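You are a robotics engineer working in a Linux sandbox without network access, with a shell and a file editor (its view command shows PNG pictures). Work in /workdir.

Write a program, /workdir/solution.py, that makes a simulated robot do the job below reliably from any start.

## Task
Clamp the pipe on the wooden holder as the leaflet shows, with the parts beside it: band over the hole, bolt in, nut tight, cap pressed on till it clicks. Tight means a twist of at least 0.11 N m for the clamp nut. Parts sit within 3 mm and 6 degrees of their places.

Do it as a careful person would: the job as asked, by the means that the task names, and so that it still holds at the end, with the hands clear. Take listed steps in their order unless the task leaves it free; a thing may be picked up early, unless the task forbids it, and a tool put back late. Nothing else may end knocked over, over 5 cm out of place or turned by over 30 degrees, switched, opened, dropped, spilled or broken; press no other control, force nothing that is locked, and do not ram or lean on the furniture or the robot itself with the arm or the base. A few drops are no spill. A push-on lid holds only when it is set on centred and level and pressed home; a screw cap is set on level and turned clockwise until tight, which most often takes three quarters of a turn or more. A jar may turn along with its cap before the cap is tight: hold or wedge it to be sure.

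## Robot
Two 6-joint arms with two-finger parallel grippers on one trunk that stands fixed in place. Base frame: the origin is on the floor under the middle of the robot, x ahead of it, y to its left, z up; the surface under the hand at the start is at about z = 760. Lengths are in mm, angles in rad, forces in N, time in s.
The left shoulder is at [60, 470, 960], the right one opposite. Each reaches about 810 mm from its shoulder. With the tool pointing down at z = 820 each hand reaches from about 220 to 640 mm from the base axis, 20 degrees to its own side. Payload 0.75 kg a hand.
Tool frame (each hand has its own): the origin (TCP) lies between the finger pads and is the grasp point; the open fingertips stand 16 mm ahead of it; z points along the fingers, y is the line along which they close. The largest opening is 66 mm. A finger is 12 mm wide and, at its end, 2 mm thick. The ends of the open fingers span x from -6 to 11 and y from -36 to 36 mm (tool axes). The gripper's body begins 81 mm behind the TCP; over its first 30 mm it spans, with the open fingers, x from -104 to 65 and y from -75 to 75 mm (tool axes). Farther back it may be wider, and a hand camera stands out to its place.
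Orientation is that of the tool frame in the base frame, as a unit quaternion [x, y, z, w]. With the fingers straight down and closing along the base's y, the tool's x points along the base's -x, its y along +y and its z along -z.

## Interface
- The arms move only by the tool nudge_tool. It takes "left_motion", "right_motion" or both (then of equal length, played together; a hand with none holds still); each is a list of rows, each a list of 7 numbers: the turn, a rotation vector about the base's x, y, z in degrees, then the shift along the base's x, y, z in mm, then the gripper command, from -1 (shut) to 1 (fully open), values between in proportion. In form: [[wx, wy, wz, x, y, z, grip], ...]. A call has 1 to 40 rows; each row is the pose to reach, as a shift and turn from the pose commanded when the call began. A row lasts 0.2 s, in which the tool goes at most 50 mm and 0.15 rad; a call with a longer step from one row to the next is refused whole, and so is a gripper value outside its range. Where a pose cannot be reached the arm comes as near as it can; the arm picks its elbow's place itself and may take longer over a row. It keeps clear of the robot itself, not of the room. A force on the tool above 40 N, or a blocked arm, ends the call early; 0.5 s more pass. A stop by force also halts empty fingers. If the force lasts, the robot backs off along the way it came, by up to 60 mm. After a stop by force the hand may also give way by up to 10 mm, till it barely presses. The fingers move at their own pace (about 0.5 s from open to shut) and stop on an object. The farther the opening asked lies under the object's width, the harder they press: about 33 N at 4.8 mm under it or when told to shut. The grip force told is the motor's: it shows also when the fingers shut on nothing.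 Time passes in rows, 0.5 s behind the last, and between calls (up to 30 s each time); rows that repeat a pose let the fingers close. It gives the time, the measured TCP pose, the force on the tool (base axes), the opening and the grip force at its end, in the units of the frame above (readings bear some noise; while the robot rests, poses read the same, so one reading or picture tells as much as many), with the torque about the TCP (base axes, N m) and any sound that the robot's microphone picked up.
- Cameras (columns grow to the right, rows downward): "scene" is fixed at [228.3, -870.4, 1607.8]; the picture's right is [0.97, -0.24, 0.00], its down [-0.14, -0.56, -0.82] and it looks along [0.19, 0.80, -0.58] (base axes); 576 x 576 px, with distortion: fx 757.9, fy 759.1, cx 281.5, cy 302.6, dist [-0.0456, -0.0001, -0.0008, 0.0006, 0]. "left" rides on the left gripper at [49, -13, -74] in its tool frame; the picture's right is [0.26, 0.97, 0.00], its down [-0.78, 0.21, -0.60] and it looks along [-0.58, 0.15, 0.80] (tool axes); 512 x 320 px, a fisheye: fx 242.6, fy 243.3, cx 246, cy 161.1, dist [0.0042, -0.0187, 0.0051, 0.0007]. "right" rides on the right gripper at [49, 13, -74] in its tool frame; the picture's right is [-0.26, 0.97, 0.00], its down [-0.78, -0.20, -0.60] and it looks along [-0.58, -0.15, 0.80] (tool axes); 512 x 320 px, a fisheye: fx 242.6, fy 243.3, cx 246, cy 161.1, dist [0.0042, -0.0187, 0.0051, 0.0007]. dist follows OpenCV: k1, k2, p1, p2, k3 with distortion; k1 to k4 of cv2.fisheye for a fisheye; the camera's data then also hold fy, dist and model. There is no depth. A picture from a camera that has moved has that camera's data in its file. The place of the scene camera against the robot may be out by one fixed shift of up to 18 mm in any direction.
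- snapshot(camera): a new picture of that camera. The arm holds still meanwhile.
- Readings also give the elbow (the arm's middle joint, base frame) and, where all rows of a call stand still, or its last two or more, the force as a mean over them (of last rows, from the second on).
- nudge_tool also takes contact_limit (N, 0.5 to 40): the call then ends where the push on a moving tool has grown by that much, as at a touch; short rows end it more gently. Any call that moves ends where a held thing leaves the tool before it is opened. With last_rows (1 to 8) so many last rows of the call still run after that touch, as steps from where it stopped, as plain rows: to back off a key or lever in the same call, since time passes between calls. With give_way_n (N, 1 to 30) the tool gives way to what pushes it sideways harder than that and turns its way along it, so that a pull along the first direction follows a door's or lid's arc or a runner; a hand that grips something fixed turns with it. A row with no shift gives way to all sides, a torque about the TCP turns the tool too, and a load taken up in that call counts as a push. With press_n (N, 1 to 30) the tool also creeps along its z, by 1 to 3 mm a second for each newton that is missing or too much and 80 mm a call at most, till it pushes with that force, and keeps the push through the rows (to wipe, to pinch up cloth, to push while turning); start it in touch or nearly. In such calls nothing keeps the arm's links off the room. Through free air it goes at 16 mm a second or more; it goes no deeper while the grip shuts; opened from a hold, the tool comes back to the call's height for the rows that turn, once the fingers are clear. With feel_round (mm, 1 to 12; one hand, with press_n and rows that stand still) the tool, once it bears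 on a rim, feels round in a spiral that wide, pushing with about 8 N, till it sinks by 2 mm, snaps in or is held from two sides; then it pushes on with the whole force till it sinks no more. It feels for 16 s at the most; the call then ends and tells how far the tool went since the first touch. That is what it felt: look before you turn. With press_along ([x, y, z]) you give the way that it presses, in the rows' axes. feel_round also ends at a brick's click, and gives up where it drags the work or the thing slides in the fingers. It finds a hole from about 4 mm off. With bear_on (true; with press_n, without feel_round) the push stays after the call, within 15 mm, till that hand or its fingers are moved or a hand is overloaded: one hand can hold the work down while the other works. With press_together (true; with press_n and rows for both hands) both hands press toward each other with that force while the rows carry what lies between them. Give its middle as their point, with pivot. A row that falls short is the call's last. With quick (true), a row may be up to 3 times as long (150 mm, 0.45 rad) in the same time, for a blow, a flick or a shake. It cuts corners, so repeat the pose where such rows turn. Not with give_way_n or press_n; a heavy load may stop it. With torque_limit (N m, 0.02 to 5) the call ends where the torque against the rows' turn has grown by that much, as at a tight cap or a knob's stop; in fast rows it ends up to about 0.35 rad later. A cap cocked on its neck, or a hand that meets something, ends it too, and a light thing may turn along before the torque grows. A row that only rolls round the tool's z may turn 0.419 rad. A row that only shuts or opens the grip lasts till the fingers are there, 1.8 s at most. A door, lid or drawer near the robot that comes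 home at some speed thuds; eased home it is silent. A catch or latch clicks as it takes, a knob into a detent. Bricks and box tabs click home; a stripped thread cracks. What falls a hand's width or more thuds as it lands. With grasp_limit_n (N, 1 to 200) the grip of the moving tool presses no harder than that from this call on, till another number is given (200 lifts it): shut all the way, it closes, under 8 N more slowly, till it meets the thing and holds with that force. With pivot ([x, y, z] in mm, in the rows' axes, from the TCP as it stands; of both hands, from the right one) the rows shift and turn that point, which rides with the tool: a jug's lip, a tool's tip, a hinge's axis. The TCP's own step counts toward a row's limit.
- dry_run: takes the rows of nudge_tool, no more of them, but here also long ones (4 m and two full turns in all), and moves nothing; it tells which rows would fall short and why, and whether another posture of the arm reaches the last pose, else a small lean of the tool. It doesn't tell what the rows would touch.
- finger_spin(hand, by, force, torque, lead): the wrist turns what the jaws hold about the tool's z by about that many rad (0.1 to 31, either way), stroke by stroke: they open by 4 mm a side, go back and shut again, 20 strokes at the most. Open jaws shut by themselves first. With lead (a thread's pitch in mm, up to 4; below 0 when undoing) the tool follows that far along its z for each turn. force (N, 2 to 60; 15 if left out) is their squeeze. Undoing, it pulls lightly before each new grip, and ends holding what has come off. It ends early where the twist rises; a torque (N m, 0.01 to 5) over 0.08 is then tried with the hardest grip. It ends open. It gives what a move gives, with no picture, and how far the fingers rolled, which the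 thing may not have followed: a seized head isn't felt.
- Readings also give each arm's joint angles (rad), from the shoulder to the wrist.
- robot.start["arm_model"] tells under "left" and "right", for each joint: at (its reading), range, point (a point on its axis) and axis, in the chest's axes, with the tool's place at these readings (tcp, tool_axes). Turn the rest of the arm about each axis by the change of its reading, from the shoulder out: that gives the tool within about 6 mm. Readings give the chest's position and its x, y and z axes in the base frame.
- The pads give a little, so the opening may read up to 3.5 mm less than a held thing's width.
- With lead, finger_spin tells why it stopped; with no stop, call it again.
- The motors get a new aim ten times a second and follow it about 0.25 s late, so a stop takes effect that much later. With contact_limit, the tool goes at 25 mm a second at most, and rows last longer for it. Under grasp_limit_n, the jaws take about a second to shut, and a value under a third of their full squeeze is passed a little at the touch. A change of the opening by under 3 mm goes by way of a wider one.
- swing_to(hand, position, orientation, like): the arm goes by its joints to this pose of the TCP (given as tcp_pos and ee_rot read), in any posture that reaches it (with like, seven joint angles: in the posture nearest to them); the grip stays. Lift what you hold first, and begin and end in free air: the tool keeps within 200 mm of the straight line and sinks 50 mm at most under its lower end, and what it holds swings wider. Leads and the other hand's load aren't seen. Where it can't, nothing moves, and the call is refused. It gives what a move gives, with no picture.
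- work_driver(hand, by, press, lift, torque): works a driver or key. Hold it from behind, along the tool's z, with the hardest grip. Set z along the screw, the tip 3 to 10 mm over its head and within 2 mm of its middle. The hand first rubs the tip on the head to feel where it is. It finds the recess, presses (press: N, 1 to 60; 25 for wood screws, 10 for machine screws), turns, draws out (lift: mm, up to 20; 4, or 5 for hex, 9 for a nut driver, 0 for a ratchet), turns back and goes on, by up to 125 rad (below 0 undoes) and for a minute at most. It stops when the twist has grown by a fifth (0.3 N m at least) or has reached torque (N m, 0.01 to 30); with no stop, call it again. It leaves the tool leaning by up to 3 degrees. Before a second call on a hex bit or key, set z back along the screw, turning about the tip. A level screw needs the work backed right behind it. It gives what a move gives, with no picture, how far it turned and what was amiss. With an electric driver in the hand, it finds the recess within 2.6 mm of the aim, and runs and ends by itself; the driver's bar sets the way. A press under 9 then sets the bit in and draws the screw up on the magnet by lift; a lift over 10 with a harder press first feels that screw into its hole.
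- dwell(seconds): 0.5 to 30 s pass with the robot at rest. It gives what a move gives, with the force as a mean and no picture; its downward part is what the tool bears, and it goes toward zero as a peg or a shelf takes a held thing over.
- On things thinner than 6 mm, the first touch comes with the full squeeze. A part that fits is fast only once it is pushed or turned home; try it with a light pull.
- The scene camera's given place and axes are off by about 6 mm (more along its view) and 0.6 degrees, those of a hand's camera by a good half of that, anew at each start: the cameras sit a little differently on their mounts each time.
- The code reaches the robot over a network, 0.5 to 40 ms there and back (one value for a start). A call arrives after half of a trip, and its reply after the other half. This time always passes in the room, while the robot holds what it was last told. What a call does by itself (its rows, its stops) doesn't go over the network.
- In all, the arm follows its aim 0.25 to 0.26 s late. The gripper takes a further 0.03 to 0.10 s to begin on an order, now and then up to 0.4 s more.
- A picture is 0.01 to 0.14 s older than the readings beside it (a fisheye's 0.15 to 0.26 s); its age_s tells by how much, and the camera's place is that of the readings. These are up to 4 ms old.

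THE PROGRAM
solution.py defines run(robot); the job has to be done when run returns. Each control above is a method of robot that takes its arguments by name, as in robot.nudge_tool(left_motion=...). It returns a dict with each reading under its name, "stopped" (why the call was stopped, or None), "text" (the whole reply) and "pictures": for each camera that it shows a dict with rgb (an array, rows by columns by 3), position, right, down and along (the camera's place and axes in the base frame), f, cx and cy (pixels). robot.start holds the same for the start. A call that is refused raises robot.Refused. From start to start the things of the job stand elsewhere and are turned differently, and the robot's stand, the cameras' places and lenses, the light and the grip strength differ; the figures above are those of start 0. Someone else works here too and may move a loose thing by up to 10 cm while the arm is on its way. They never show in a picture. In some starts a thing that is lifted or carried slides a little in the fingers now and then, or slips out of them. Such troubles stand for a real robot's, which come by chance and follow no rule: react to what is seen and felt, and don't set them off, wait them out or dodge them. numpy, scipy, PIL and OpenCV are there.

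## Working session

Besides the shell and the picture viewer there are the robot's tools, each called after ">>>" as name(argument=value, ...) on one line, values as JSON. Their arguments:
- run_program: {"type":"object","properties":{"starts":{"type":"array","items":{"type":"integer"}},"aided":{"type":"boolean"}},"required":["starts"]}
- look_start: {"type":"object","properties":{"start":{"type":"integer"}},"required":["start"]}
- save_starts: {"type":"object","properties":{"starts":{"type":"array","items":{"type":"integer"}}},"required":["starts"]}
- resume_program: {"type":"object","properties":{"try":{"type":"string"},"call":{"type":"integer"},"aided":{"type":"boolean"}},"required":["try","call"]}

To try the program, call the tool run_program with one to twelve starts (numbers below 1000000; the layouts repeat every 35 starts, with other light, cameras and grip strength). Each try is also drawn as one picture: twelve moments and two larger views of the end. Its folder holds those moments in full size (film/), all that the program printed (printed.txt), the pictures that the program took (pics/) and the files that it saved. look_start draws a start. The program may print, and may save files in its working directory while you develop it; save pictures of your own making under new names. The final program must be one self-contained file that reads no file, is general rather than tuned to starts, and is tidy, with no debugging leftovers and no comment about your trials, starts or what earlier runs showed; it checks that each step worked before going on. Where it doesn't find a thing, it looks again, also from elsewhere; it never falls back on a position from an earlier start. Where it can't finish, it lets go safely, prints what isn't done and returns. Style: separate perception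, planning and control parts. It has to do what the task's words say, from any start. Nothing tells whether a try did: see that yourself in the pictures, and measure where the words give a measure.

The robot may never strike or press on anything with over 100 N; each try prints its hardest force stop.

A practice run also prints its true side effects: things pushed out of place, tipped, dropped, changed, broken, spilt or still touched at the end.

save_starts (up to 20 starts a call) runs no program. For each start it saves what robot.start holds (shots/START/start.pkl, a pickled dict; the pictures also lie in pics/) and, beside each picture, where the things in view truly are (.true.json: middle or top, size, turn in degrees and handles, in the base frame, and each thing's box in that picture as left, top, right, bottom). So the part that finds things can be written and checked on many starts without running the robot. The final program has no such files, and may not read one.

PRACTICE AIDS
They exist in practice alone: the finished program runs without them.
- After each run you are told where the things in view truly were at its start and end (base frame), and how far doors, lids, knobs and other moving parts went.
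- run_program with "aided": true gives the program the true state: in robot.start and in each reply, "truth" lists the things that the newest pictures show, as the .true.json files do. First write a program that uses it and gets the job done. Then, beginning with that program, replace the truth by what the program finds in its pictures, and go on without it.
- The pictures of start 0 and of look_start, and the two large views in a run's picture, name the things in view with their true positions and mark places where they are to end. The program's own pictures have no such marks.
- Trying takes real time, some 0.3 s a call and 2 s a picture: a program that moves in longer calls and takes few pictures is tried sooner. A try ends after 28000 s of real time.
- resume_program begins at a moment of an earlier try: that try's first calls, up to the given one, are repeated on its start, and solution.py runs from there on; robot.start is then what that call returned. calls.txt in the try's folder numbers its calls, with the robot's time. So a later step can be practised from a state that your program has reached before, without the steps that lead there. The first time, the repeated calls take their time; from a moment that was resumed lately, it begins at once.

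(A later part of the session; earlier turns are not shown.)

```bash
cd /workdir; cat src/a_*.py src/b_*.py src/c_*.py
```

```text
"""Clamp the pipe on the wooden holder: band over the hole, bolt in, nut tight, cap on.

The program has five parts: geometry, perception, planning, control and the job itself.
Lengths are in mm and angles in rad unless a name says degrees; poses are 4 x 4 matrices.
"""
import itertools

import cv2
import numpy as np
from scipy.spatial import ConvexHull
from scipy.spatial.transform import Rotation

# ======================================================================================
# Geometry
# ======================================================================================

X, Y, Z = np.eye(3)
DEG = np.pi / 180


def unit(v):
    v = np.asarray(v, float)
    return v / (np.linalg.norm(v, axis=-1, keepdims=True) + 1e-12)


def turn(rotvec):
    return cv2.Rodrigues(np.asarray(rotvec, float))[0]


def rotvec_of(rot):
    return Rotation.from_matrix(rot).as_rotvec()


def pose(pos=(0, 0, 0), rot=None):
    t = np.eye(4)
    t[:3, 3] = pos
    if rot is not None:
        t[:3, :3] = rot
    return t


def spin(axis, angle):
    return pose(rot=turn(np.asarray(axis, float) * angle))


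def inverse(t):
    return pose(-t[:3, :3].T @ t[:3, 3], t[:3, :3].T)


def apply(t, points):
    return np.asarray(points, float) @ t[:3, :3].T + t[:3, 3]


def twist_pose(d):
    """The pose of a small motion given as (shift, rotation vector)."""
    return pose(d[:3], turn(d[3:]))


def twist_of(t):
    return np.r_[t[:3, 3], rotvec_of(t[:3, :3])]


def skew(v):
    return np.array([[0, -v[2], v[1]], [v[2], 0, -v[0]], [-v[1], v[0], 0]])


def adjoint(t):
    """Carries a small motion from the frame t into the frame that t is given in."""
    rot = t[:3, :3]
    return np.block([[rot, skew(t[:3, 3]) @ rot], [np.zeros((3, 3)), rot]])


def spread(shift, degrees):
    """Covariance of a pose from its standard deviations in mm and degrees."""
    return np.diag(np.r_[np.ones(3) * shift, np.ones(3) * DEG * degrees] ** 2)


def carried(t, cov):
    a = adjoint(t)
    return a @ cov @ a.T


def wrap(angle, period=2 * np.pi):
    return (angle + period / 2) % period - period / 2


def yaw_of(t):
    return np.arctan2(t[1, 0] - t[0, 1], t[0, 0] + t[1, 1])


def slerp(a, b, s):
    """The pose at the share s of the straight way from a to b."""
    rot = turn(s * rotvec_of(b[:3, :3] @ a[:3, :3].T)) @ a[:3, :3]
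    return pose(a[:3, 3] + s * (b[:3, 3] - a[:3, 3]), rot)


# ======================================================================================
# Perception: solids, pictures, and the fit of a solid's edges to a picture
# ======================================================================================

PLAIN, PALE, DARK = 0, 1, 2   # an edge's inner side: anything, greyer than wood, darker


def along_line(a, b, step):
    n = max(1, int(round(np.linalg.norm(b - a) / step)))
    return a + np.outer((np.arange(n) + 0.5) / n, b - a), np.tile(unit(b - a), (n, 1))


class Hull:
    """A convex solid round some points, which only hides other things."""

    weight = 0

    def __init__(self, points):
        planes = np.unique(ConvexHull(points).equations.round(4), axis=0)
        self.normals, self.offsets = planes[:, :3], -planes[:, 3]

    def hides(self, points, eye, margin):
        start = points @ self.normals.T - self.offsets - margin
        rate = (eye - points) @ self.normals.T
        at = -start / np.where(np.abs(rate) < 1e-9, 1e-9, rate)
        enter = np.where(rate < 0, at, 0).max(1)
        leave = np.where(rate >= 0, at, 1).min(1)
        return np.maximum(enter, 0) < np.minimum(leave, 1)


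class Prism(Hull):
    """A convex outline in x, y drawn out from z0 to z1, and set at a pose."""

    def __init__(self, outline, z0, z1, at=None, kind=PLAIN, step=4.0, weight=1.0, skip=()):
        self.at = np.eye(4) if at is None else at
        self.kind, self.weight = kind, weight
        outline = np.asarray(outline, float)
        n = len(outline)
        low, high = (apply(self.at, np.c_[outline, np.full(n, z)]) for z in (z0, z1))
        up = self.at[:3, 2]
        sides = unit(np.cross(np.roll(low, -1, 0) - low, up))
        self.normals = np.vstack([sides, -up, up])
        self.offsets = np.einsum('ij,ij->i', self.normals, np.vstack([low, low[0], high[0]]))
        self.lines = []
        for i in range(n):
            j = (i + 1) % n
            for a, b, faces in ((low[i], low[j], (i, n)), (high[i], high[j], (i, n + 1)),
                                (low[j], high[j], (i, j))):
                if not set(faces) & set(skip):
                    self.lines.append((along_line(a, b, step), faces))

    def edges(self, eye):
        facing = self.normals @ eye > self.offsets
        for (points, tangents), (f, g) in self.lines:
            if facing[f] or facing[g]:
                outward = np.tile(unit(self.normals[f] + self.normals[g]), (len(points), 1))
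                outline = facing[f] != facing[g]
                yield points, tangents, outward, self.kind if outline else PLAIN, \
                    self.weight * (1.0 if outline else 0.6)


def box(x, y, z, **style):
    return Prism([(x[0], y[0]), (x[1], y[0]), (x[1], y[1]), (x[0], y[1])], *z, **style)


class Cylinder:
    """A round solid along the z of a pose; rims tells which of its two ends show as edges."""

    def __init__(self, radius, z0, z1, at=None, kind=PLAIN, step=4.0, weight=1.0,
                 rims=(True, True), sides=True):
        self.at = np.eye(4) if at is None else at
        self.radius, self.ends, self.rims, self.sides = radius, (z0, z1), rims, sides
        self.kind, self.step, self.weight = kind, step, weight

    def edges(self, eye):
        rot, r = self.at[:3, :3], self.radius
        e = apply(inverse(self.at), eye)
        towards, far = np.arctan2(e[1], e[0]), np.hypot(e[0], e[1])
        half = np.arccos(min(1.0, r / far))
        if self.sides and far > r:
            for a in (towards - half, towards + half):
                out = np.array([np.cos(a), np.sin(a), 0])
                points, tangents = along_line(r * out + self.ends[0] * Z,
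                                              r * out + self.ends[1] * Z, self.step)
                yield apply(self.at, points), tangents @ rot.T, \
                    np.tile(rot @ out, (len(points), 1)), self.kind, self.weight
        a = np.linspace(0, 2 * np.pi, max(12, int(2 * np.pi * r / self.step)), endpoint=False)
        out = np.c_[np.cos(a), np.sin(a), 0 * a]
        near = np.abs(wrap(a - towards)) < half
        for z, sign, shown in zip(self.ends, (-1, 1), self.rims):
            facing = sign * (e[2] - z) > 0
            groups = ((~near, True), (near, False)) if facing else ((near, True),)
            for chosen, outline in groups if shown else ():
                o = out[chosen]
                yield apply(self.at, r * o + z * Z), np.cross(Z, o) @ rot.T, \
                    unit(o + sign * Z) @ rot.T, self.kind if outline else PLAIN, \
                    self.weight * (1.0 if outline else 0.6)

    def hides(self, points, eye, margin):
        back = inverse(self.at)
        p = apply(back, points)
        d = apply(back, eye) - p
        a = (d[:, :2] ** 2).sum(1) + 1e-9
        b = (p[:, :2] * d[:, :2]).sum(1)
        root = b * b - a * ((p[:, :2] ** 2).sum(1) - (self.radius + margin) ** 2)
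        s = np.sqrt(np.maximum(root, 0))
        dz = np.where(np.abs(d[:, 2]) < 1e-9, 1e-9, d[:, 2])
        t0, t1 = (self.ends[0] - margin - p[:, 2]) / dz, (self.ends[1] + margin - p[:, 2]) / dz
        enter = np.maximum.reduce([(-b - s) / a, np.minimum(t0, t1), 0 * a])
        leave = np.minimum.reduce([(-b + s) / a, np.maximum(t0, t1), 1 + 0 * a])
        return (root > 0) & (enter < leave)


class Stroke:
    """Edges that hide nothing: lines through corners, with the inner side on their left."""

    def __init__(self, corners, normal, kind=PLAIN, step=2.0, weight=1.0):
        corners, self.normal = np.asarray(corners, float), np.asarray(normal, float)
        parts = [along_line(a, b, step) for a, b in zip(corners, corners[1:])]
        self.points, self.tangents = (np.vstack(p) for p in zip(*parts))
        self.kind, self.weight = kind, weight

    def edges(self, eye):
        yield self.points, self.tangents, np.cross(self.tangents, self.normal), \
            self.kind, self.weight

    def hides(self, points, eye, margin):
        return np.zeros(len(points), bool)


class Edges:
    """The edge points of some solids that an eye sees; others are (pose, solids) in the way."""

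    def __init__(self, solids, eye, others=()):
        found = [e for s in solids if s.weight for e in s.edges(eye) if len(e[0])]
        self.points, self.tangents, self.outward = (
            np.vstack([e[i] for e in found]) for i in range(3))
        self.kinds, self.weights = (
            np.concatenate([np.full(len(e[0]), e[i]) for e in found]) for i in (3, 4))
        hidden = np.zeros(len(self.points), bool)
        for solid in solids:
            hidden |= solid.hides(self.points, eye, -0.25)
        for at, things in others:
            back = inverse(at)
            points, other_eye = apply(back, self.points), apply(back, eye)
            for solid in things:
                hidden |= solid.hides(points, other_eye, -0.8)
        self.keep(~hidden)

    def keep(self, chosen):
        for name in ('points', 'tangents', 'outward', 'kinds', 'weights'):
            setattr(self, name, getattr(self, name)[chosen])


class Picture:
    """A camera's picture with its lens, its colour features and the pixels that can be used."""

    DIRECTIONS = 16

    def __init__(self, data):
        self.rgb = np.asarray(data['rgb'])
        self.focal = np.array([data['f'], data.get('fy', data['f'])])
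        self.centre = np.array([data['cx'], data['cy']])
        self.dist = np.asarray(data.get('dist', np.zeros(5)), float)
        self.fisheye = data.get('model') == 'fisheye'
        axes = np.array([data['right'], data['down'], data['along']], float).T
        self.told = pose(data['position'], Rotation.from_matrix(axes).as_matrix())
        smooth = cv2.GaussianBlur(self.rgb.astype(np.float32), (0, 0), 0.6)
        r, g, b = cv2.split(smooth)
        self.light = np.sqrt((r + g + b) / 765 + 0.01)
        self.grey = (b - (r + g) / 2) / (b + (r + g) / 2 + 30)
        self.features = cv2.merge([self.light, 1.3 * self.grey, (r - g) / (r + g + 30)])
        rows, cols = np.indices(r.shape)
        self.usable = np.ones(r.shape, np.uint8)
        if self.fisheye:
            self.usable[np.hypot(cols - self.centre[0], rows - self.centre[1]) > 256] = 0
        self.usable[[0, 1, -2, -1]] = 0
        self.usable[:, [0, 1, -2, -1]] = 0
        self._maps = {}

    def project(self, p):
        k = self.dist
        if self.fisheye:
            r = np.hypot(p[..., 0], p[..., 1]) + 1e-9
            t = np.arctan2(r, p[..., 2])
            s = t * t
            scale = t * (1 + s * (k[0] + s * (k[1] + s * (k[2] + s * k[3])))) / r
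        else:
            depth = np.maximum(p[..., 2], 1e-3)
            s = np.minimum((p[..., 0] ** 2 + p[..., 1] ** 2) / depth ** 2, 1.0)
            scale = (1 + s * (k[0] + s * k[1])) / depth
        return self.centre + self.focal * p[..., :2] * scale[..., None]

    def index(self, pixels):
        h, w = self.usable.shape
        return np.clip(pixels[..., 1] + 0.5, 0, h - 1).astype(np.int32), \
            np.clip(pixels[..., 0] + 0.5, 0, w - 1).astype(np.int32)

    def shows(self, pixels):
        return self.usable[self.index(pixels)] > 0

    def sample(self, image, pixels):
        grid = np.atleast_3d(pixels.astype(np.float32).T).T if pixels.ndim < 3 else \
            pixels.astype(np.float32)
        found = cv2.remap(image, grid.reshape(-1, pixels.shape[-2], 2), None, cv2.INTER_LINEAR,
                          borderMode=cv2.BORDER_REPLICATE)
        return found.reshape(pixels.shape[:-1] + image.shape[2:])

    def forget_maps(self):
        self._maps.clear()

    def edge_maps(self, kind, reach):
        """How much each pixel looks like an edge of this kind, for each outward direction."""
        if (kind, reach) in self._maps:
            return self._maps[kind, reach]
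        maps = np.empty((self.DIRECTIONS,) + self.usable.shape, np.uint8)
        if reach:
            square = np.ones((2 * reach + 1,) * 2, np.uint8)
            for i, m in enumerate(self.edge_maps(kind, 0)):
                maps[i] = cv2.blur(cv2.dilate(m, square), (reach // 2 * 2 + 3,) * 2)
        else:
            gx, gy = ([cv2.Sobel(f, -1, *d, scale=0.25) for f in cv2.split(self.features)]
                      for d in ((1, 0), (0, 1)))
            xx, xy, yy = (sum(p * q for p, q in zip(u, v)) for u, v in ((gx, gx), (gx, gy), (gy, gy)))
            half = self.DIRECTIONS // 2
            ways = [(float(np.cos(a)), float(np.sin(a))) for a in np.arange(half) * np.pi / half]
            sizes = [cv2.sqrt(np.abs(c * c * xx + 2 * c * s * xy + s * s * yy)) for c, s in ways]
            for i, (c, s) in enumerate(ways):
                light, grey = c * gx[0] + s * gy[0], c * gx[1] + s * gy[1]
                across = 0.9 * sizes[(i + half // 2) % half]
                for j, sign in ((i, 1), (i + half, -1)):
                    g = np.maximum(contrast(sizes[i], sign * light, sign * grey, kind) - across, 0)
                    maps[j] = cv2.divide(g, g + 0.06, scale=255, dtype=cv2.CV_8U) * self.usable
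        self._maps[kind, reach] = maps
        return maps


def contrast(size, lighter, greyer, kind):
    """How well a change of the features from inside to outside suits an edge's kind."""
    if kind == PALE:
        return np.maximum(0.6 * size - 0.9 * greyer, 0)
    if kind == DARK:
        return size * (lighter > 0)
    return size


class Fit:
    """Where a thing stands in a camera's frame, and how well the picture bears that out."""

    def __init__(self, at, info, pull, support, count):
        self.at, self.info, self.pull = at, info, pull
        self.support, self.count = support, count
        self.merit = (support - 0.2) * count ** 0.5


def linearise(picture, edges, at):
    """Pixels, outward pixel normals, and how the pixels move with the thing's own motion."""
    rot = at[:3, :3]
    p = apply(at, edges.points)
    pixels = picture.project(p)
    by_shift = np.stack([(picture.project(p + 0.05 * axis) - pixels) / 0.05 for axis in rot.T], -1)
    by_turn = np.cross(edges.points[:, None], by_shift)
    tangent = np.einsum('nij,nj->ni', by_shift, edges.tangents)
    normals = unit(tangent[:, ::-1] * (1, -1))
    outward = np.einsum('nij,nj,ni->n', by_shift, edges.outward, normals)
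    return pixels, normals * np.where(outward < 0, -1, 1)[:, None], \
        np.concatenate([by_shift, by_turn], -1)


def edge_scores(picture, edges, pixels, normals, reach):
    """The mean edge response for each of many placings of the same edge points."""
    bins = np.round(np.arctan2(normals[..., 1], normals[..., 0]) / (2 * np.pi)
                    * picture.DIRECTIONS).astype(int) % picture.DIRECTIONS
    rows, cols = picture.index(pixels)
    flat = rows * picture.usable.shape[1] + cols
    response = np.zeros(flat.shape, np.float32)
    for kind in np.unique(edges.kinds):
        i = edges.kinds == kind
        response[:, i] = picture.edge_maps(kind, reach).take(
            flat[:, i] + bins[i] * picture.usable.size)
    response[picture.usable.take(flat) == 0] = 50 + 6 * reach
    return response @ edges.weights / edges.weights.sum() / 255


def search(picture, solids, at, cov, others=(), tries=2500, keep=3):
    """The few (score, pose) within the given uncertainty that best suit the picture's edges."""
    edges = Edges(solids, inverse(at)[:3, 3], others)
    if len(edges.points) < 4:
        return [(0.0, at)]
    rng = np.random.default_rng(0)
    edges.keep(rng.permutation(len(edges.points))[:160])
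    pixels, normals, motion = linearise(picture, edges, at)
    root = np.linalg.cholesky(cov + 1e-12 * np.eye(6))
    motion = (motion @ root).reshape(-1, 6)
    size = np.sqrt((motion ** 2).sum() / len(pixels))
    guesses = 1.2 * rng.standard_normal((tries, 6))
    guesses[0] = 0
    _, gains, axes = np.linalg.svd(motion / np.sqrt(len(pixels)), full_matrices=False)
    for reach in [r for r in (6, 3) if r < size / 2] + [1, 1]:
        moved = np.float32(pixels + (guesses @ motion.T).reshape(len(guesses), -1, 2))
        scores = edge_scores(picture, edges, moved, normals, reach) - 0.004 * (guesses ** 2).sum(1)
        order = np.argsort(-scores)[:40]
        best = guesses[order]
        width = np.minimum(0.5, 0.6 * reach / gains)
        guesses = np.vstack([best, np.repeat(best, 30, 0)
                             + (rng.standard_normal((1200, 6)) * width) @ axes])
    chosen = []
    for score, guess in zip(scores[order], best):
        if all(np.linalg.norm(gains * (axes @ (guess - c))) > 2.5 for _, c in chosen):
            chosen.append((score, guess))
    return [(score, at @ twist_pose(root @ c)) for score, c in chosen[:keep]]


def edge_candidates(picture, edges, pixels, normals, reach):
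    """Offsets along each normal at which the picture has an edge, and their strengths."""
    steps = np.arange(-reach - 1, reach + 1.01, 0.5)
    line = pixels[:, None] + steps[:, None] * normals[:, None]
    side = (normals[:, ::-1] * (1, -1))[:, None]
    profile = sum(picture.sample(picture.features, line + s * side) for s in (-1, 0, 1)) / 3
    change = profile[:, 3:] - profile[:, :-3]
    strength = np.zeros(change.shape[:2])
    for kind in np.unique(edges.kinds):
        c = change[edges.kinds == kind]
        strength[edges.kinds == kind] = contrast(np.linalg.norm(c, axis=-1), c[..., 0], c[..., 1], kind)
    before, here, after = strength[:, :-2], strength[:, 1:-1], strength[:, 2:]
    peak = (here >= before) & (here > after) & (here > 0.012)
    offsets = steps[2:-3] + 0.25 + 0.25 * (after - before) / np.maximum(
        2 * here - before - after, 1e-6) * peak
    return offsets, peak * here / (here + 0.05)


def refine(picture, solids, at, prior, cov, others=()):
    """Robust least squares of the edge offsets, starting from at and held by the prior."""
    weight_of_prior = np.linalg.inv(cov + 1e-12 * np.eye(6))
    fit = Fit(prior, np.zeros((6, 6)), np.zeros(6), 0.0, 0)
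    for widths in ((2.5, 2.0, 1.5), (1.2, 1.0, 0.8), (0.7, 0.7, 0.7)):
        edges = Edges(solids, inverse(at)[:3, 3], others)
        edges.keep(picture.shows(picture.project(apply(at, edges.points))))
        if len(edges.points) < 6:
            return fit
        pixels, normals, motion = linearise(picture, edges, at)
        rate = np.einsum('ni,nij->nj', normals, motion)
        offsets, strength = edge_candidates(picture, edges, pixels, normals, 5)
        away = twist_of(inverse(prior) @ at)
        step, each = np.zeros(6), np.arange(len(pixels))
        for width in widths:
            miss = offsets - (rate @ step)[:, None]
            belief = strength / (1 + (miss / (1.6 * width)) ** 2) ** 2
            best = belief.argmax(1)
            weights = belief[each, best] * edges.weights / 0.8
            info = rate.T @ (rate * weights[:, None])
            pull = rate.T @ (weights * offsets[each, best])
            step = np.linalg.solve(info + weight_of_prior, pull - weight_of_prior @ away)
        at = at @ twist_pose(step)
        support = belief[each, best] @ edges.weights / edges.weights.sum()
        fit = Fit(at, info, pull - info @ step, support, len(pixels))
    return fit


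def locate(picture, solids, prior, cov, others=(), **how):
    """The best fit of the solids near a prior pose; cov is in the thing's own frame."""
    weight_of_prior = np.linalg.inv(cov + 1e-12 * np.eye(6))

    def merit(fit):
        away = twist_of(inverse(prior) @ fit.at)
        return fit.merit - 0.03 * away @ weight_of_prior @ away

    return max((refine(picture, solids, at, prior, cov, others)
                for _, at in search(picture, solids, prior, cov, others, **how)), key=merit)


def scan(picture, solids, at, shifts, others=()):
    """How well the solids suit a picture at a pose moved by each of some shifts."""
    edges = Edges(solids, inverse(at)[:3, 3], others)
    if len(edges.points) < 4:
        return np.zeros(len(shifts))
    pixels = np.float32(picture.project(apply(at, edges.points) + shifts[:, None]))
    scores = edge_scores(picture, edges, pixels, linearise(picture, edges, at)[1], 1)
    return (scores - 0.35) * edges.weights.sum() ** 0.5


def seen_from(at, others):
    """The (pose, solids) of other things, carried into the frame of a thing at this pose."""
    return [(inverse(at) @ place, solids) for place, solids in others]


def best_fits(picture, solids, guesses, cov, others=(), keep=2):
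    """Fits from the most promising of many guessed poses, best first; others as the camera has them."""
    found = sorted((search(picture, solids, at, cov, seen_from(at, others), 1500, 1)[0] for at in guesses),
                   key=lambda f: -f[0])
    fits = [locate(picture, solids, at, cov / 16 + spread(0.5, 0.5), seen_from(at, others), tries=500, keep=1)
            for _, at in found[:keep]]
    return sorted(fits, key=lambda fit: -fit.merit)

# ======================================================================================
# Perception: the shapes of the fingers and of the things of the job
# ======================================================================================

TIP_Z = 16.3   # the fingertips' end, in the tool frame


def finger_edges(gap):
    """The outline of both fingers as the hand's camera sees it, in the tool frame."""
    strokes = []
    for s in (-1, 1):
        def at(x, out, z):
            return x, s * (gap / 2 + out), z
        strokes += [Stroke([at(7.2, 0, TIP_Z), at(-0.2, 0, TIP_Z)], s * -Z, DARK, 1.0),
                    Stroke([at(-1.16, 0, TIP_Z), at(-24.5, 6.3, -50)], s * -X, DARK, 2.5),
                    Stroke([at(8.16, 2.75, TIP_Z), at(15.65, 17.84, -20)], s * X, DARK, 2.0)]
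    return strokes


def finger_pieces(gap):
    """The corners of the convex pieces of both fingers, in the tool frame."""
    blade = [(8.2, 0, TIP_Z), (8.2, 2.8, TIP_Z), (-1.2, 0, TIP_Z), (-1.2, 2.8, TIP_Z),
             (-28, 7.2, -60), (20, 6, -40), (19.8, 26.2, -40), (-10, 30, -60)]
    knuckle = [(12 + 13 * np.cos(a), out, -52 + 13 * np.sin(a))
               for a in np.arange(8) * np.pi / 4 for out in (6, 36)]
    root = [(x, out, z) for x, z in ((-27, -58), (18, -58), (18, -80), (-27, -80))
            for out in (7, 45)]
    return [np.add(corners, (0, gap / 2, 0)) * (1, side, 1)
            for side in (-1, 1) for corners in (blade, knuckle, root)]


def hand_solids(gap):
    """A hand as it stands in the other camera's way."""
    body = [((-32, 66), (-34, 34), (-115, -66)), ((-32, 32), (-75, 75), (-115, -78)),
            ((-104, 38), (-38, 38), (-235, -81))]
    return [Hull(corners) for corners in finger_pieces(gap)] + [box(*b, weight=0) for b in body]


def mask_fingers(picture, mount, gap):
    """Marks the pixels that the fingers cover as unusable."""
    covered = np.zeros_like(picture.usable)
    for corners in finger_pieces(gap):
        points = np.vstack([(s * corners[:, None] + (1 - s) * corners).reshape(-1, 3)
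                            for s in (0.25, 0.5)])
        pixels = picture.project(apply(inverse(mount), points))
        cv2.fillConvexPoly(covered, cv2.convexHull(np.round(pixels).astype(np.int32)), 1)
    disc = cv2.getStructuringElement(cv2.MORPH_ELLIPSE, (7, 7))
    picture.usable[cv2.dilate(covered, disc) > 0] = 0


# The holder's frame lies on the table under the hole: y runs along the pipe toward its fixed
# end, x away from the robot. The band's frame is the same, but lies on the pipe's axis.
TABLE_Z = 760.0
PIPE_Z, PIPE_END, BLOCK_Z = 50.0, -79.2, 37.0
ALONG_Y = spin(X, -np.pi / 2)
ON_PIPE = pose((0, 0, PIPE_Z))


def circle(x, y, z, radius, n=8):
    a = np.linspace(0, 2 * np.pi, n + 1)
    return np.c_[x + radius * np.cos(a), y + radius * np.sin(a), z + 0 * a]


def mark_on_pipe(radius, n):
    points = circle(0, 0, 0, radius, n)
    points[:, 2] = PIPE_Z + np.sqrt(13.75 ** 2 - points[:, 0] ** 2)
    return points


HOLDER = [
    Cylinder(13.6, PIPE_END, 70, ON_PIPE @ ALONG_Y, PALE, rims=(True, False)),
    Cylinder(13.6, 88, 120, ON_PIPE @ ALONG_Y, PALE, rims=(False, False)),
    Cylinder(13.6, 70, 150, ON_PIPE @ ALONG_Y, weight=0),
    box((-59.9, -20.8), (-28.1, 28.1), (17.5, BLOCK_Z), kind=PALE, step=3),
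    box((-62.1, 35.4), (-110.3, 150), (0, 17.5), step=7, weight=0.7),
    box((-28, 28), (70.2, 86.8), (17.5, 36.4), weight=0.7),
    box((-28, 28), (120.2, 136.8), (17.5, 36.4), weight=0.7),
    Stroke(mark_on_pipe(6.65, 16), Z, PLAIN, 3),
    Stroke(mark_on_pipe(1.75, 8), Z, DARK, 2),
    *(Stroke(circle(x, y, 18.2, 3.4), Z, PALE, 3) for x in (-53.2, 26.9) for y in (-101.4, 142)),
]


LUG_TIP, LUG_HALF, LUG_TOP, SLOT_END = -47.3, 14.6, 7.0, -27.8
BAND_Z, DROOP = 49.3, -5.4   # how the loose band hangs: its height, and its lugs' fall in degrees


def forked_lug(z0, z1, weight):
    style = dict(kind=PALE, step=2.5, weight=weight)
    prong = [(LUG_TIP, -LUG_HALF), (SLOT_END, -LUG_HALF), (SLOT_END, -5.2), (-43.2, -5.2),
             (LUG_TIP, -7.0)]
    return [Prism(prong, z0, z1, skip=(1,), **style),
            Prism([(x, -y) for x, y in prong[::-1]], z0, z1, skip=(2,), **style),
            box((SLOT_END, -14.5), (-LUG_HALF, LUG_HALF), (z0, z1), skip=(1, 3), **style),
            box((SLOT_END, -27), (-5.2, 5.2), (z0, z1), skip=(0, 1, 2), **style)]


BAND = [Cylinder(15.4, -38, 38, ALONG_Y, PALE, 3), *forked_lug(4.9, LUG_TOP, 1.0),
        *forked_lug(-LUG_TOP, -4.9, 0.7)]


def hexagon(across):
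    a = np.arange(6) * np.pi / 3
    return across / np.sqrt(3) * np.c_[np.cos(a), np.sin(a)]


# The small parts stand on the origins of their frames.
CAP_R, CAP_H, NUT_H, BOLT_H = 16.5, 27.0, 8.3, 30.0
CAP = [Cylinder(CAP_R, 0, CAP_H - 2.3, None, PALE, 3), Stroke(circle(0, 0, 0, 13.5, 24), Z, DARK, 3)]
NUT = [Prism(hexagon(14.3), 0, NUT_H, None, PALE, 2), Stroke(circle(0, 0, NUT_H, 4.8, 16), Z, DARK)]
BOLT = [Cylinder(10, 2.5, 5, None, PALE, 2.5, sides=False),
        box((-4.8, 4.8), (-4.8, 4.8), (5, 10), weight=0),
        Cylinder(4.7, 10, BOLT_H - 1, None, PALE, 2, rims=(False, False)),
        Stroke(circle(0, 0, BOLT_H, 3.8, 16), Z, PALE, 1.5)]
SOCKET = [Cylinder(9.5, 0, 63, None, PLAIN, 4, 0.6, rims=(True, False)),
          Stroke(circle(0, 0, 64, 9.3, 20), Z, PALE, 2.5)]

PAGE = pose((-72, 0, 2)) @ spin(Y, 30 * DEG) @ pose(rot=np.array([-Y, Z, -X]).T)
LEAFLET = [Stroke(apply(PAGE, [(x, y, 0) for x, y in corners]), PAGE[:3, 2], kind, 12, weight)
           for corners, kind, weight in (
               ([(-151, 0), (151, 0), (151, 212), (-151, 212), (-151, 0)], PALE, 1.0),
               ([(-140, 88), (140, 88)], PLAIN, 0.5))]
LEAFLET.append(Hull([(x, y, z) for x, z in ((-70, 0), (76, 0), (35, 184)) for y in (-150, 150)]))

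BOLT_X, BOLT_Z = SLOT_END - 6, BLOCK_Z + 1   # where the bolt stands when it is home in the slots
NUT_SEAT = PIPE_Z + LUG_TOP
THREAD_START = BOLT_Z + BOLT_H - 1.2         # the nut's height when it has just caught the thread
CAP_DEPTH = 18.6                             # how far the cap goes over the pipe
MOUTHS = {'band': pose(38 * Y), 'cap': spin(X, -np.pi / 2)}   # each with its y out of the part


def on_pipe(name, depth, rise=0.0, nose=0.0):
    """A part with its mouth so far over the pipe's end, raised, and tipped down."""
    return pose((0, PIPE_END + depth, PIPE_Z + rise)) @ spin(X, -nose * DEG) @ inverse(MOUTHS[name])


def depth_on_pipe(name, place):
    return (place @ MOUTHS[name])[1, 3] - PIPE_END


SHAPES = {'holder': HOLDER, 'leaflet': LEAFLET, 'band': BAND, 'bolt': BOLT, 'nut': NUT, 'cap': CAP,
          'socket': SOCKET}
LOOSE = ('band', 'cap', 'socket', 'bolt', 'nut')

# The ways in which each part rests on the table, the usual one first, each with the number of
# directions that it takes to try them all.
RESTS = {
    'band': [(pose((0, 0, 15.3)) @ spin(Y, -11 * DEG), 12)],
    'bolt': [(np.eye(4), 1), (pose((-12, 0, 10.6)) @ spin(Y, 101.4 * DEG), 12)],
    'nut': [(np.eye(4), 1)],
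    'cap': [(np.eye(4), 1), (pose((-CAP_H / 2, 0, CAP_R)) @ spin(Y, np.pi / 2), 12),
            (pose(CAP_H * Z) @ spin(Y, np.pi), 1)],
    'socket': [(np.eye(4), 1)],
}


def resting_poses(name, x, y, ways=slice(None)):
    return [pose((x, y, TABLE_Z)) @ spin(Z, 2 * np.pi * k / count) @ rest
            for rest, count in RESTS[name][ways] for k in range(count)]


def sliding(at, shift, degrees):
    """The covariance of a thing that rests on a level surface, in its own axes."""
    return carried(pose(rot=at[:3, :3].T), spread((shift, shift, 0.2), np.array([0.25, 0.25, degrees])))
```

```bash
cd /workdir; cat src/d_*.py src/e_*.py src/f_*.py
```

```text
# ======================================================================================
# Geometry of the arms
# ======================================================================================

SIDES = ('left', 'right')
SHOULDERS = {'left': np.array([60.0, 470, 960]), 'right': np.array([60.0, -470, 960])}
UPPER_ARM, FOREARM, HAND = np.array([59.55, 0, 300]), 300.0, 199.7
STRAIGHTEST = 0.42   # the elbow is never told to go straighter
JOINT_LOW = np.array([-2.9, -1.7, 0.53, -2.2, 0.15, -2.95])
JOINT_HIGH = np.array([2.9, 1.195, 2.75, 2.2, 2.1, 2.95])
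DOWN = np.diag([-1.0, 1.0, -1.0])


def other_side(side):
    return SIDES[1 - SIDES.index(side)]


def joints_of(side, reply):
    """The six joint angles of a reply, signed alike for both arms."""
    q = np.array(reply[side + '_joint angles'], float)[[0, 1, 3, 4, 5, 6]]
    return q * (-1, 1, 1, -1, 1, -1) if side == 'left' else q


def chain(side, q):
    """The tool's pose, the joints' places, and each joint's motion as (shift, turn) columns."""
    at, rot, places, axes = SHOULDERS[side], np.eye(3), [], []
    for angle, axis, link in zip(q, (Z, Y, Y, Z, Y, Z),
                                 (0 * Z, UPPER_ARM, FOREARM * Z, 0 * Z, 0 * Z, HAND * Z)):
        places.append(at)
        axes.append(rot @ axis)
        rot = rot @ turn(axis * angle)
        at = at + rot @ link
    return pose(at, rot), np.array(places), np.hstack([np.cross(places, axes), axes]).T


def forward(side, q):
    return chain(side, q)[0]


def solve(side, tools):
    """Joint angles for one tool pose or a stack of them; beyond reach, the nearest."""
    tools = np.asarray(tools)
    rot = tools[..., :3, :3]
    x, y, z = np.moveaxis(tools[..., :3, 3] - HAND * rot[..., 2] - SHOULDERS[side], -1, 0)
    waist, out = np.arctan2(y, x), np.hypot(x, y)
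    upper, skewed = np.linalg.norm(UPPER_ARM), np.arctan2(UPPER_ARM[0], UPPER_ARM[2])
    bend = np.arccos(np.clip((out ** 2 + z ** 2 - upper ** 2 - FOREARM ** 2)
                             / (2 * upper * FOREARM), -1, np.cos(STRAIGHTEST - skewed)))
    lean = np.arctan2(out, z) - np.arctan2(FOREARM * np.sin(bend), upper + FOREARM * np.cos(bend))
    c, s, cw, sw = np.cos(lean + bend), np.sin(lean + bend), np.cos(waist), np.sin(waist)
    forearm = np.array([[cw * c, sw * c, -s], [-sw, cw, 0 * c], [cw * s, sw * s, c]])
    m = np.moveaxis(forearm, (0, 1), (-2, -1)) @ rot
    return np.stack([waist, lean - skewed, bend + skewed, np.arctan2(m[..., 1, 2], m[..., 0, 2]),
                     np.arccos(np.clip(m[..., 2, 2], -1, 1)),
                     np.arctan2(m[..., 2, 1], -m[..., 2, 0])], -1)


def joint_room(q):
    """How far the nearest joint is from the end of its useful range; below 0 out of reach."""
    return np.minimum(q - JOINT_LOW, JOINT_HIGH - q).min(-1)

# ======================================================================================
# Perception: one Kalman filter for the arms' hidden errors and the places of the things
# ======================================================================================

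JOINT_OFFSETS = np.diag([20, 22, 25, 45, 30, 60.0]) ** 2 * 1e-6
WOBBLE = spread(0.9, 0.3)   # what joint offsets leave unexplained; it changes with the posture
MOUNT_ERROR = spread(2.8, 0.35)
FIT_ERROR = spread(0.15, 0.15)


class Belief:
    """A tree of frames: each tool hangs on its arm, and cameras and things on any frame."""

    def __init__(self):
        self.slots, self.parents, self.values, self.joints = {}, {}, {}, {}
        self.cov, self.known = np.zeros((0, 0)), set()
        self.mounted = set()   # the parts that are on the holder, in place or not

    def add_arm(self, side, q, mount):
        self.joints[side] = q
        self.put(side + ' arm', None, np.zeros(6), JOINT_OFFSETS)
        self.put(side, side + ' arm', np.eye(4), WOBBLE)
        self.put(side + ' camera', side, mount, MOUNT_ERROR)

    def put(self, name, parent, value, cov):
        """Sets a frame anew, forgetting all that was known of it."""
        if name not in self.slots:
            self.slots[name] = slice(len(self.cov), len(self.cov) + 6)
            self.cov = np.pad(self.cov, (0, 6))
        slot = self.slots[name]
        self.known.add(name)
        self.parents[name], self.values[name] = parent, value
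        self.cov[slot], self.cov[:, slot] = 0, 0
        self.cov[slot, slot] = cov

    def loosen(self, name, cov):
        self.cov[self.slots[name], self.slots[name]] += cov

    def drop(self, name):
        """The thing is gone from its place, which is kept only as a hint where to search."""
        self.known.discard(name)
        self.mounted.discard(name)

    def reframe(self, name, change):
        """Moves a thing's own frame within the thing."""
        rate, slot = np.eye(len(self.cov)), self.slots[name]
        rate[slot, slot] = adjoint(inverse(change))
        self.cov = rate @ self.cov @ rate.T
        self.values[name] = self.values[name] @ change

    def moved(self, side, q):
        way = np.linalg.norm(q - self.joints[side])
        self.joints[side] = q
        kept, slot = np.exp(-way / 1.2 - min(way, 0.02)), self.slots[side]
        self.values[side] = twist_pose(kept * twist_of(self.values[side]))
        self.cov[slot] *= kept
        self.cov[:, slot] *= kept
        self.loosen(side, (1 - kept ** 2) * WOBBLE)

    def _trace(self, name):
        """A frame's pose in the base frame, and how it moves with the filter's state."""
        if name is None:
            return np.eye(4), np.zeros((6, len(self.cov)))
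        at, rate = self._trace(self.parents[name])
        if name.endswith(' arm'):
            side = name.split()[0]
            at, _, rate[:, self.slots[name]] = chain(side, self.joints[side] + self.values[name])
        else:
            at = at @ self.values[name]
            rate[:, self.slots[name]] = adjoint(at)
        return at, rate

    def _relation(self, frame, name):
        (a, rate_a), (b, rate_b) = self._trace(frame), self._trace(name)
        return inverse(a) @ b, adjoint(inverse(b)) @ (rate_b - rate_a)

    def at(self, name, frame=None):
        return self._relation(frame, name)[0]

    def doubt(self, name, frame=None):
        """The covariance of a thing's pose against a frame, in the thing's own axes."""
        rate = self._relation(frame, name)[1]
        return rate @ self.cov @ rate.T

    def hang(self, name, parent):
        """From now on the thing moves with this parent."""
        at, rate = self._relation(parent, name)
        change = np.eye(len(self.cov))
        change[self.slots[name]] = rate
        self.cov = change @ self.cov @ change.T
        self.parents[name], self.values[name] = parent, at

    def learn(self, frame, name, at, info, pull=np.zeros(6)):
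        """Takes in that the thing was found at this pose in the frame, with this information."""
        before, step = dict(self.values), np.zeros(len(self.cov))
        for _ in range(3):
            expected, rate = self._relation(frame, name)
            shared = self.cov @ rate.T
            gain = shared @ np.linalg.inv(np.eye(6) + info @ (rate @ shared + FIT_ERROR))
            step = gain @ (pull + info @ (twist_of(inverse(expected) @ at) + rate @ step))
            for key, slot in self.slots.items():
                self.values[key] = before[key] + step[slot] if key.endswith(' arm') \
                    else before[key] @ twist_pose(step[slot])
        self.cov -= gain @ info @ shared.T
        self.cov = (self.cov + self.cov.T) / 2

    def joints_for(self, side, tools):
        """The joint readings at which the tool truly stands at these poses."""
        return solve(side, np.asarray(tools) @ inverse(self.values[side])) \
            - self.values[side + ' arm']

    def tool_at(self, side, q):
        return forward(side, q + self.values[side + ' arm']) @ self.values[side]

# ======================================================================================
# Perception: looking at things with the hands' cameras
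# ======================================================================================


class Eyes:
    """Takes pictures and brings what they show into the belief."""

    def __init__(self, robot, belief, arms):
        self.robot, self.belief, self.arms = robot, belief, arms
        self.necks = 0.0   # the votes of all pictures on the turn of the standing bolt's neck

    def picture(self, side, data=None):
        """A picture of a hand's camera; open fingers in it show how the camera is mounted."""
        data = data or self.robot.snapshot(camera=side)['pictures'][side]
        picture, camera, gap = Picture(data), side + ' camera', self.arms[side].gap
        picture.side, picture.camera = side, camera
        if gap > 20 and not self.arms[side].holding:
            fit = locate(picture, finger_edges(gap), self.belief.at(side, camera),
                         self.belief.doubt(side, camera) + spread(0.3, 0.1), tries=600, keep=1)
            if fit.support > 0.5:
                self.belief.learn(camera, side, fit.at, 0.3 * fit.info, 0.3 * fit.pull)
        picture.forget_maps()
        mask_fingers(picture, self.belief.at(camera, side), gap)
        picture.joints = self.belief.joints[side]
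        return picture

    def in_the_way(self, picture, name):
        """(pose, solids) of all that may hide a thing, in the camera's frame."""
        belief, hand = self.belief, other_side(picture.side)
        return [(belief.at(other, picture.camera), solids) for other, solids in
                [*SHAPES.items(), (hand, hand_solids(self.arms[hand].gap))]
                if other != name and other in belief.known]

    def fit(self, picture, name, slack=0.0):
        at = self.belief.at(name, picture.camera)
        doubt = 1.5 * self.belief.doubt(name, picture.camera) + FIT_ERROR + slack
        return locate(picture, SHAPES[name], at, doubt, seen_from(at, self.in_the_way(picture, name)),
                      tries=1000, keep=2)

    def see(self, picture, name, least=0.25, slack=0.0):
        """Looks for a thing where it is believed to be; tells how surely it was there, or 0."""
        fit = self.fit(picture, name, slack)
        if fit.support < least or fit.count < 20:
            return 0.0
        self.belief.loosen(name, slack)
        self.belief.learn(picture.camera, name, fit.at, fit.info, fit.pull)
        if name == 'bolt' and self.belief.parents[name] == 'holder':
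            self.read_neck(picture)
        return fit.support

    def see_held(self, pictures, name, in_plain_view=True):
        """Sees how a part sits in the fingers, in which it may have slid or swung."""
        self.belief.loosen(name, spread(0.3, 1.0))
        if not any([self.see(picture, name) for picture in pictures]) and in_plain_view:
            any(self.see(picture, name, 0.35, spread(2.5, 8)) for picture in pictures)

    def read_neck(self, picture):
        at = self.belief.at('bolt', 'holder')
        if at[2, 2] > 0.9:
            self.necks += neck_scores(picture, self.belief.at('holder', picture.camera) @ pose(at[:3, 3]))
            self.belief.reframe('bolt', spin(Z, wrap(NECK_TURNS[self.necks.argmax()] - yaw_of(at), np.pi / 2)))

    def discover(self, picture, name, guesses, cov, least):
        """The pose of a large thing near one of many guesses, or None; all in the base frame."""
        camera = self.belief.at(picture.camera)
        guesses = [at for at in inverse(camera) @ guesses
                   if picture.shows(picture.project(apply(at, BULK[name][:, :3]))).mean() > 0.2]
        fits = best_fits(picture, SHAPES[name], guesses, cov, self.in_the_way(picture, name), 3)
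        return camera @ fits[0].at if fits and fits[0].support > least and fits[0].count > 45 else None

    def stand(self, picture, name, at, cov):
        """Takes in a thing that was newly found standing at a pose."""
        self.belief.put(name, None, at, cov)
        self.see(picture, name)

    def find_holder(self, picture):
        guesses = [pose((x, y, TABLE_Z)) for x in range(420, 601, 60) for y in range(-60, 321, 60)]
        at = self.discover(picture, 'holder', guesses, spread((22, 22, 6), (2, 2, 5)), 0.36)
        if at is not None:
            self.stand(picture, 'holder', upright(at), spread((100, 100, 0.3), (0.01, 0.01, 10)))

    def find_leaflet(self, picture):
        guesses = [self.belief.at('holder') @ pose((x, y, 0)) @ spin(Z, yaw * DEG)
                   for x in (130, 180) for y in range(-80, 161, 60) for yaw in (-16, 0, 16)]
        at = self.discover(picture, 'leaflet', guesses, spread((16, 20, 3), (1, 1, 5)), 0.38)
        if at is not None:
            self.stand(picture, 'leaflet', upright(at), spread((15, 15, 0.3), (0.1, 0.1, 3)))

    def on_table(self, name, at, shift, degrees):
        """A part rests on the table at about this pose."""
        self.belief.put(name, 'holder', self.belief.at(None, 'holder') @ at, sliding(at, shift, degrees))
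        if name == 'bolt':
            self.necks = 0.0

    def find_flats(self, picture):
        """Finds how the nut is turned, whatever was thought of that before."""
        at = self.belief.at('nut', picture.camera)
        cov = 1.5 * self.belief.doubt('nut', picture.camera)
        cov[5], cov[:, 5] = 0, 0
        guesses = [at @ spin(Z, angle * DEG) for angle in (-30, -15, 0, 15)]
        fit = best_fits(picture, NUT, guesses, cov + spread(0.3, (0, 0, 6)),
                        self.in_the_way(picture, 'nut'), 4)[0]
        self.belief.reframe('nut', spin(Z, yaw_of(inverse(at) @ fit.at)))
        self.belief.loosen('nut', spread(0, (0, 0, 4)))

    # ---- parts on the holder, which can move in few ways only ----

    def band_on_pipe(self, y, roll):
        """The band hangs on the pipe, along which it slides and round which it rolls."""
        self.belief.put('band', 'holder', hanging(y, roll), spread((0.15, 1, 0.15), (0.2, 2, 0.3)))

    def bolt_in_slot(self, x):
        """The bolt stands on the block, with its neck in the band's slot."""
        self.belief.put('bolt', 'band', pose((x, 0, BOLT_Z - BAND_Z)), spread((0.6, 0.3, 0.3), 0.7))

    def nut_on_bolt(self, height, yaw):
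        """The nut is on the bolt's thread, at this height and turn."""
        self.belief.put('nut', 'bolt', pose((height - BOLT_Z) * Z) @ spin(Z, yaw),
                        spread((0.3, 0.3, 0.7), (0.5, 0.5, 4)))

    def best_place(self, pictures, name, places, shifts, costs=0.0):
        """Of some places on the holder, each moved by each shift, the one that suits the pictures."""
        scores = -np.asarray(costs)
        for picture in pictures:
            holder, others = self.belief.at('holder', picture.camera), self.in_the_way(picture, name)
            scores = scores + [scan(picture, SHAPES[name], at, shifts @ holder[:3, :3].T, seen_from(at, others))
                               for at in holder @ np.array(places)]
        place, shift = np.unravel_index(scores.argmax(), scores.shape)
        return pose(shifts[shift]) @ places[place]

    def confirm(self, pictures, name):
        return max(self.see(picture, name, 0.15) for picture in pictures)

    def find_band_on_pipe(self, pictures):
        y = np.clip(self.belief.at('band', 'holder')[1, 3], -90, 10)
        for _ in range(2):
            shifts = np.arange(-45, min(46, 34 - y))
            at = self.best_place(pictures, 'band', [hanging(y, roll) for roll in np.arange(-35, 23, 2.5)],
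                                 np.outer(shifts, Y), 0.008 * np.abs(shifts))
            y, before = at[1, 3], y
            if abs(y - before) < 12:
                break
        self.band_on_pipe(y, roll_of(at))
        return self.confirm(pictures, 'band')

    def find_bolt_in_slot(self, pictures):
        """Besides the bolt itself, it counts that its head keeps the band's lugs from drooping."""
        raised = np.clip(roll_of(self.belief.at('band', 'holder')) - DROOP / 2, -4, 2.5)
        y = self.belief.at('band', 'holder')[1, 3]
        places = [pose((x, y, BOLT_Z)) for x in np.arange(BOLT_X + 0.5, -48, -0.5)]
        self.bolt_in_slot(self.best_place(pictures, 'bolt', places, np.outer((-0.5, 0, 0.5), Y))[0, 3])
        return self.confirm(pictures, 'bolt') + 0.03 * raised

    def find_nut_on_bolt(self, pictures, heights=np.linspace(NUT_SEAT, THREAD_START, 6)):
        x, y, _ = self.belief.at('bolt', 'holder')[:3, 3]
        places = [pose((x, y, z)) @ spin(Z, yaw * DEG) for z in heights for yaw in range(0, 60, 10)]
        shifts = np.arange(-6, BOLT_X + 1 - x, 0.5)
        at = self.best_place(pictures, 'nut', places, np.outer(shifts, X), 0.04 * np.abs(shifts))
        self.bolt_in_slot(at[0, 3])
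        self.nut_on_bolt(at[2, 3], yaw_of(at))
        return self.confirm(pictures, 'nut')

    def find_cap_on_pipe(self, pictures):
        at = self.best_place(pictures, 'cap', [on_pipe('cap', 12)], np.outer(np.arange(-8, 9, 0.5), Y))
        self.belief.put('cap', 'holder', at, spread((0.4, 0.4, 0.7), 1))
        return self.confirm(pictures, 'cap')

    def find_mounted(self, pictures, name):
        """Finds a part on the holder; tells how surely it is there."""
        return {'band': self.find_band_on_pipe, 'bolt': self.find_bolt_in_slot,
                'nut': self.find_nut_on_bolt, 'cap': self.find_cap_on_pipe}[name](pictures)


def hanging(y, roll):
    return pose((0, y, BAND_Z)) @ spin(Y, roll * DEG)


def upright(at):
    return pose((*at[:2, 3], TABLE_Z), turn(Z * yaw_of(at)))


def roll_of(band):
    """By how many degrees the band's lugs are raised."""
    return np.arctan2(band[0, 2], band[2, 2]) / DEG


NECK_TURNS = np.arange(-45, 45) * DEG


def neck_scores(picture, at):
    """How well each turn of the square neck suits the lines where its faces meet the bolt's head."""
    eye = inverse(at)[:3, 3]
    step = 0.5 * np.linalg.norm(eye) / picture.focal[0]
    angles = (NECK_TURNS[:, None] + np.arange(4) * np.pi / 2).ravel()
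    faces = np.c_[np.cos(angles), np.sin(angles), 0 * angles][:, None, None]
    off, along = np.linspace(-0.8, 0.8, 9), np.linspace(-4.3, 4.3, 15)
    points = 5 * Z + faces * (4.6 + off)[:, None, None] + np.cross(Z, faces) * along[:, None]
    outer, inner = (picture.project(apply(at, points + s * faces)) for s in (step, -step))
    change = (picture.sample(picture.features, outer) - picture.sample(picture.features, inner)) \
        * (1, 2, 1) * (picture.shows(outer) & picture.shows(inner))[..., None]
    lines = (np.linalg.norm(change.mean(2), axis=-1) * (1 - 0.3 * off ** 2)).max(1).reshape(-1, 4)
    facing = np.maximum(faces @ unit(eye * (1, 1, 0)), 0).reshape(-1, 4)
    return (lines * facing).sum(1) / facing.sum(1)
```

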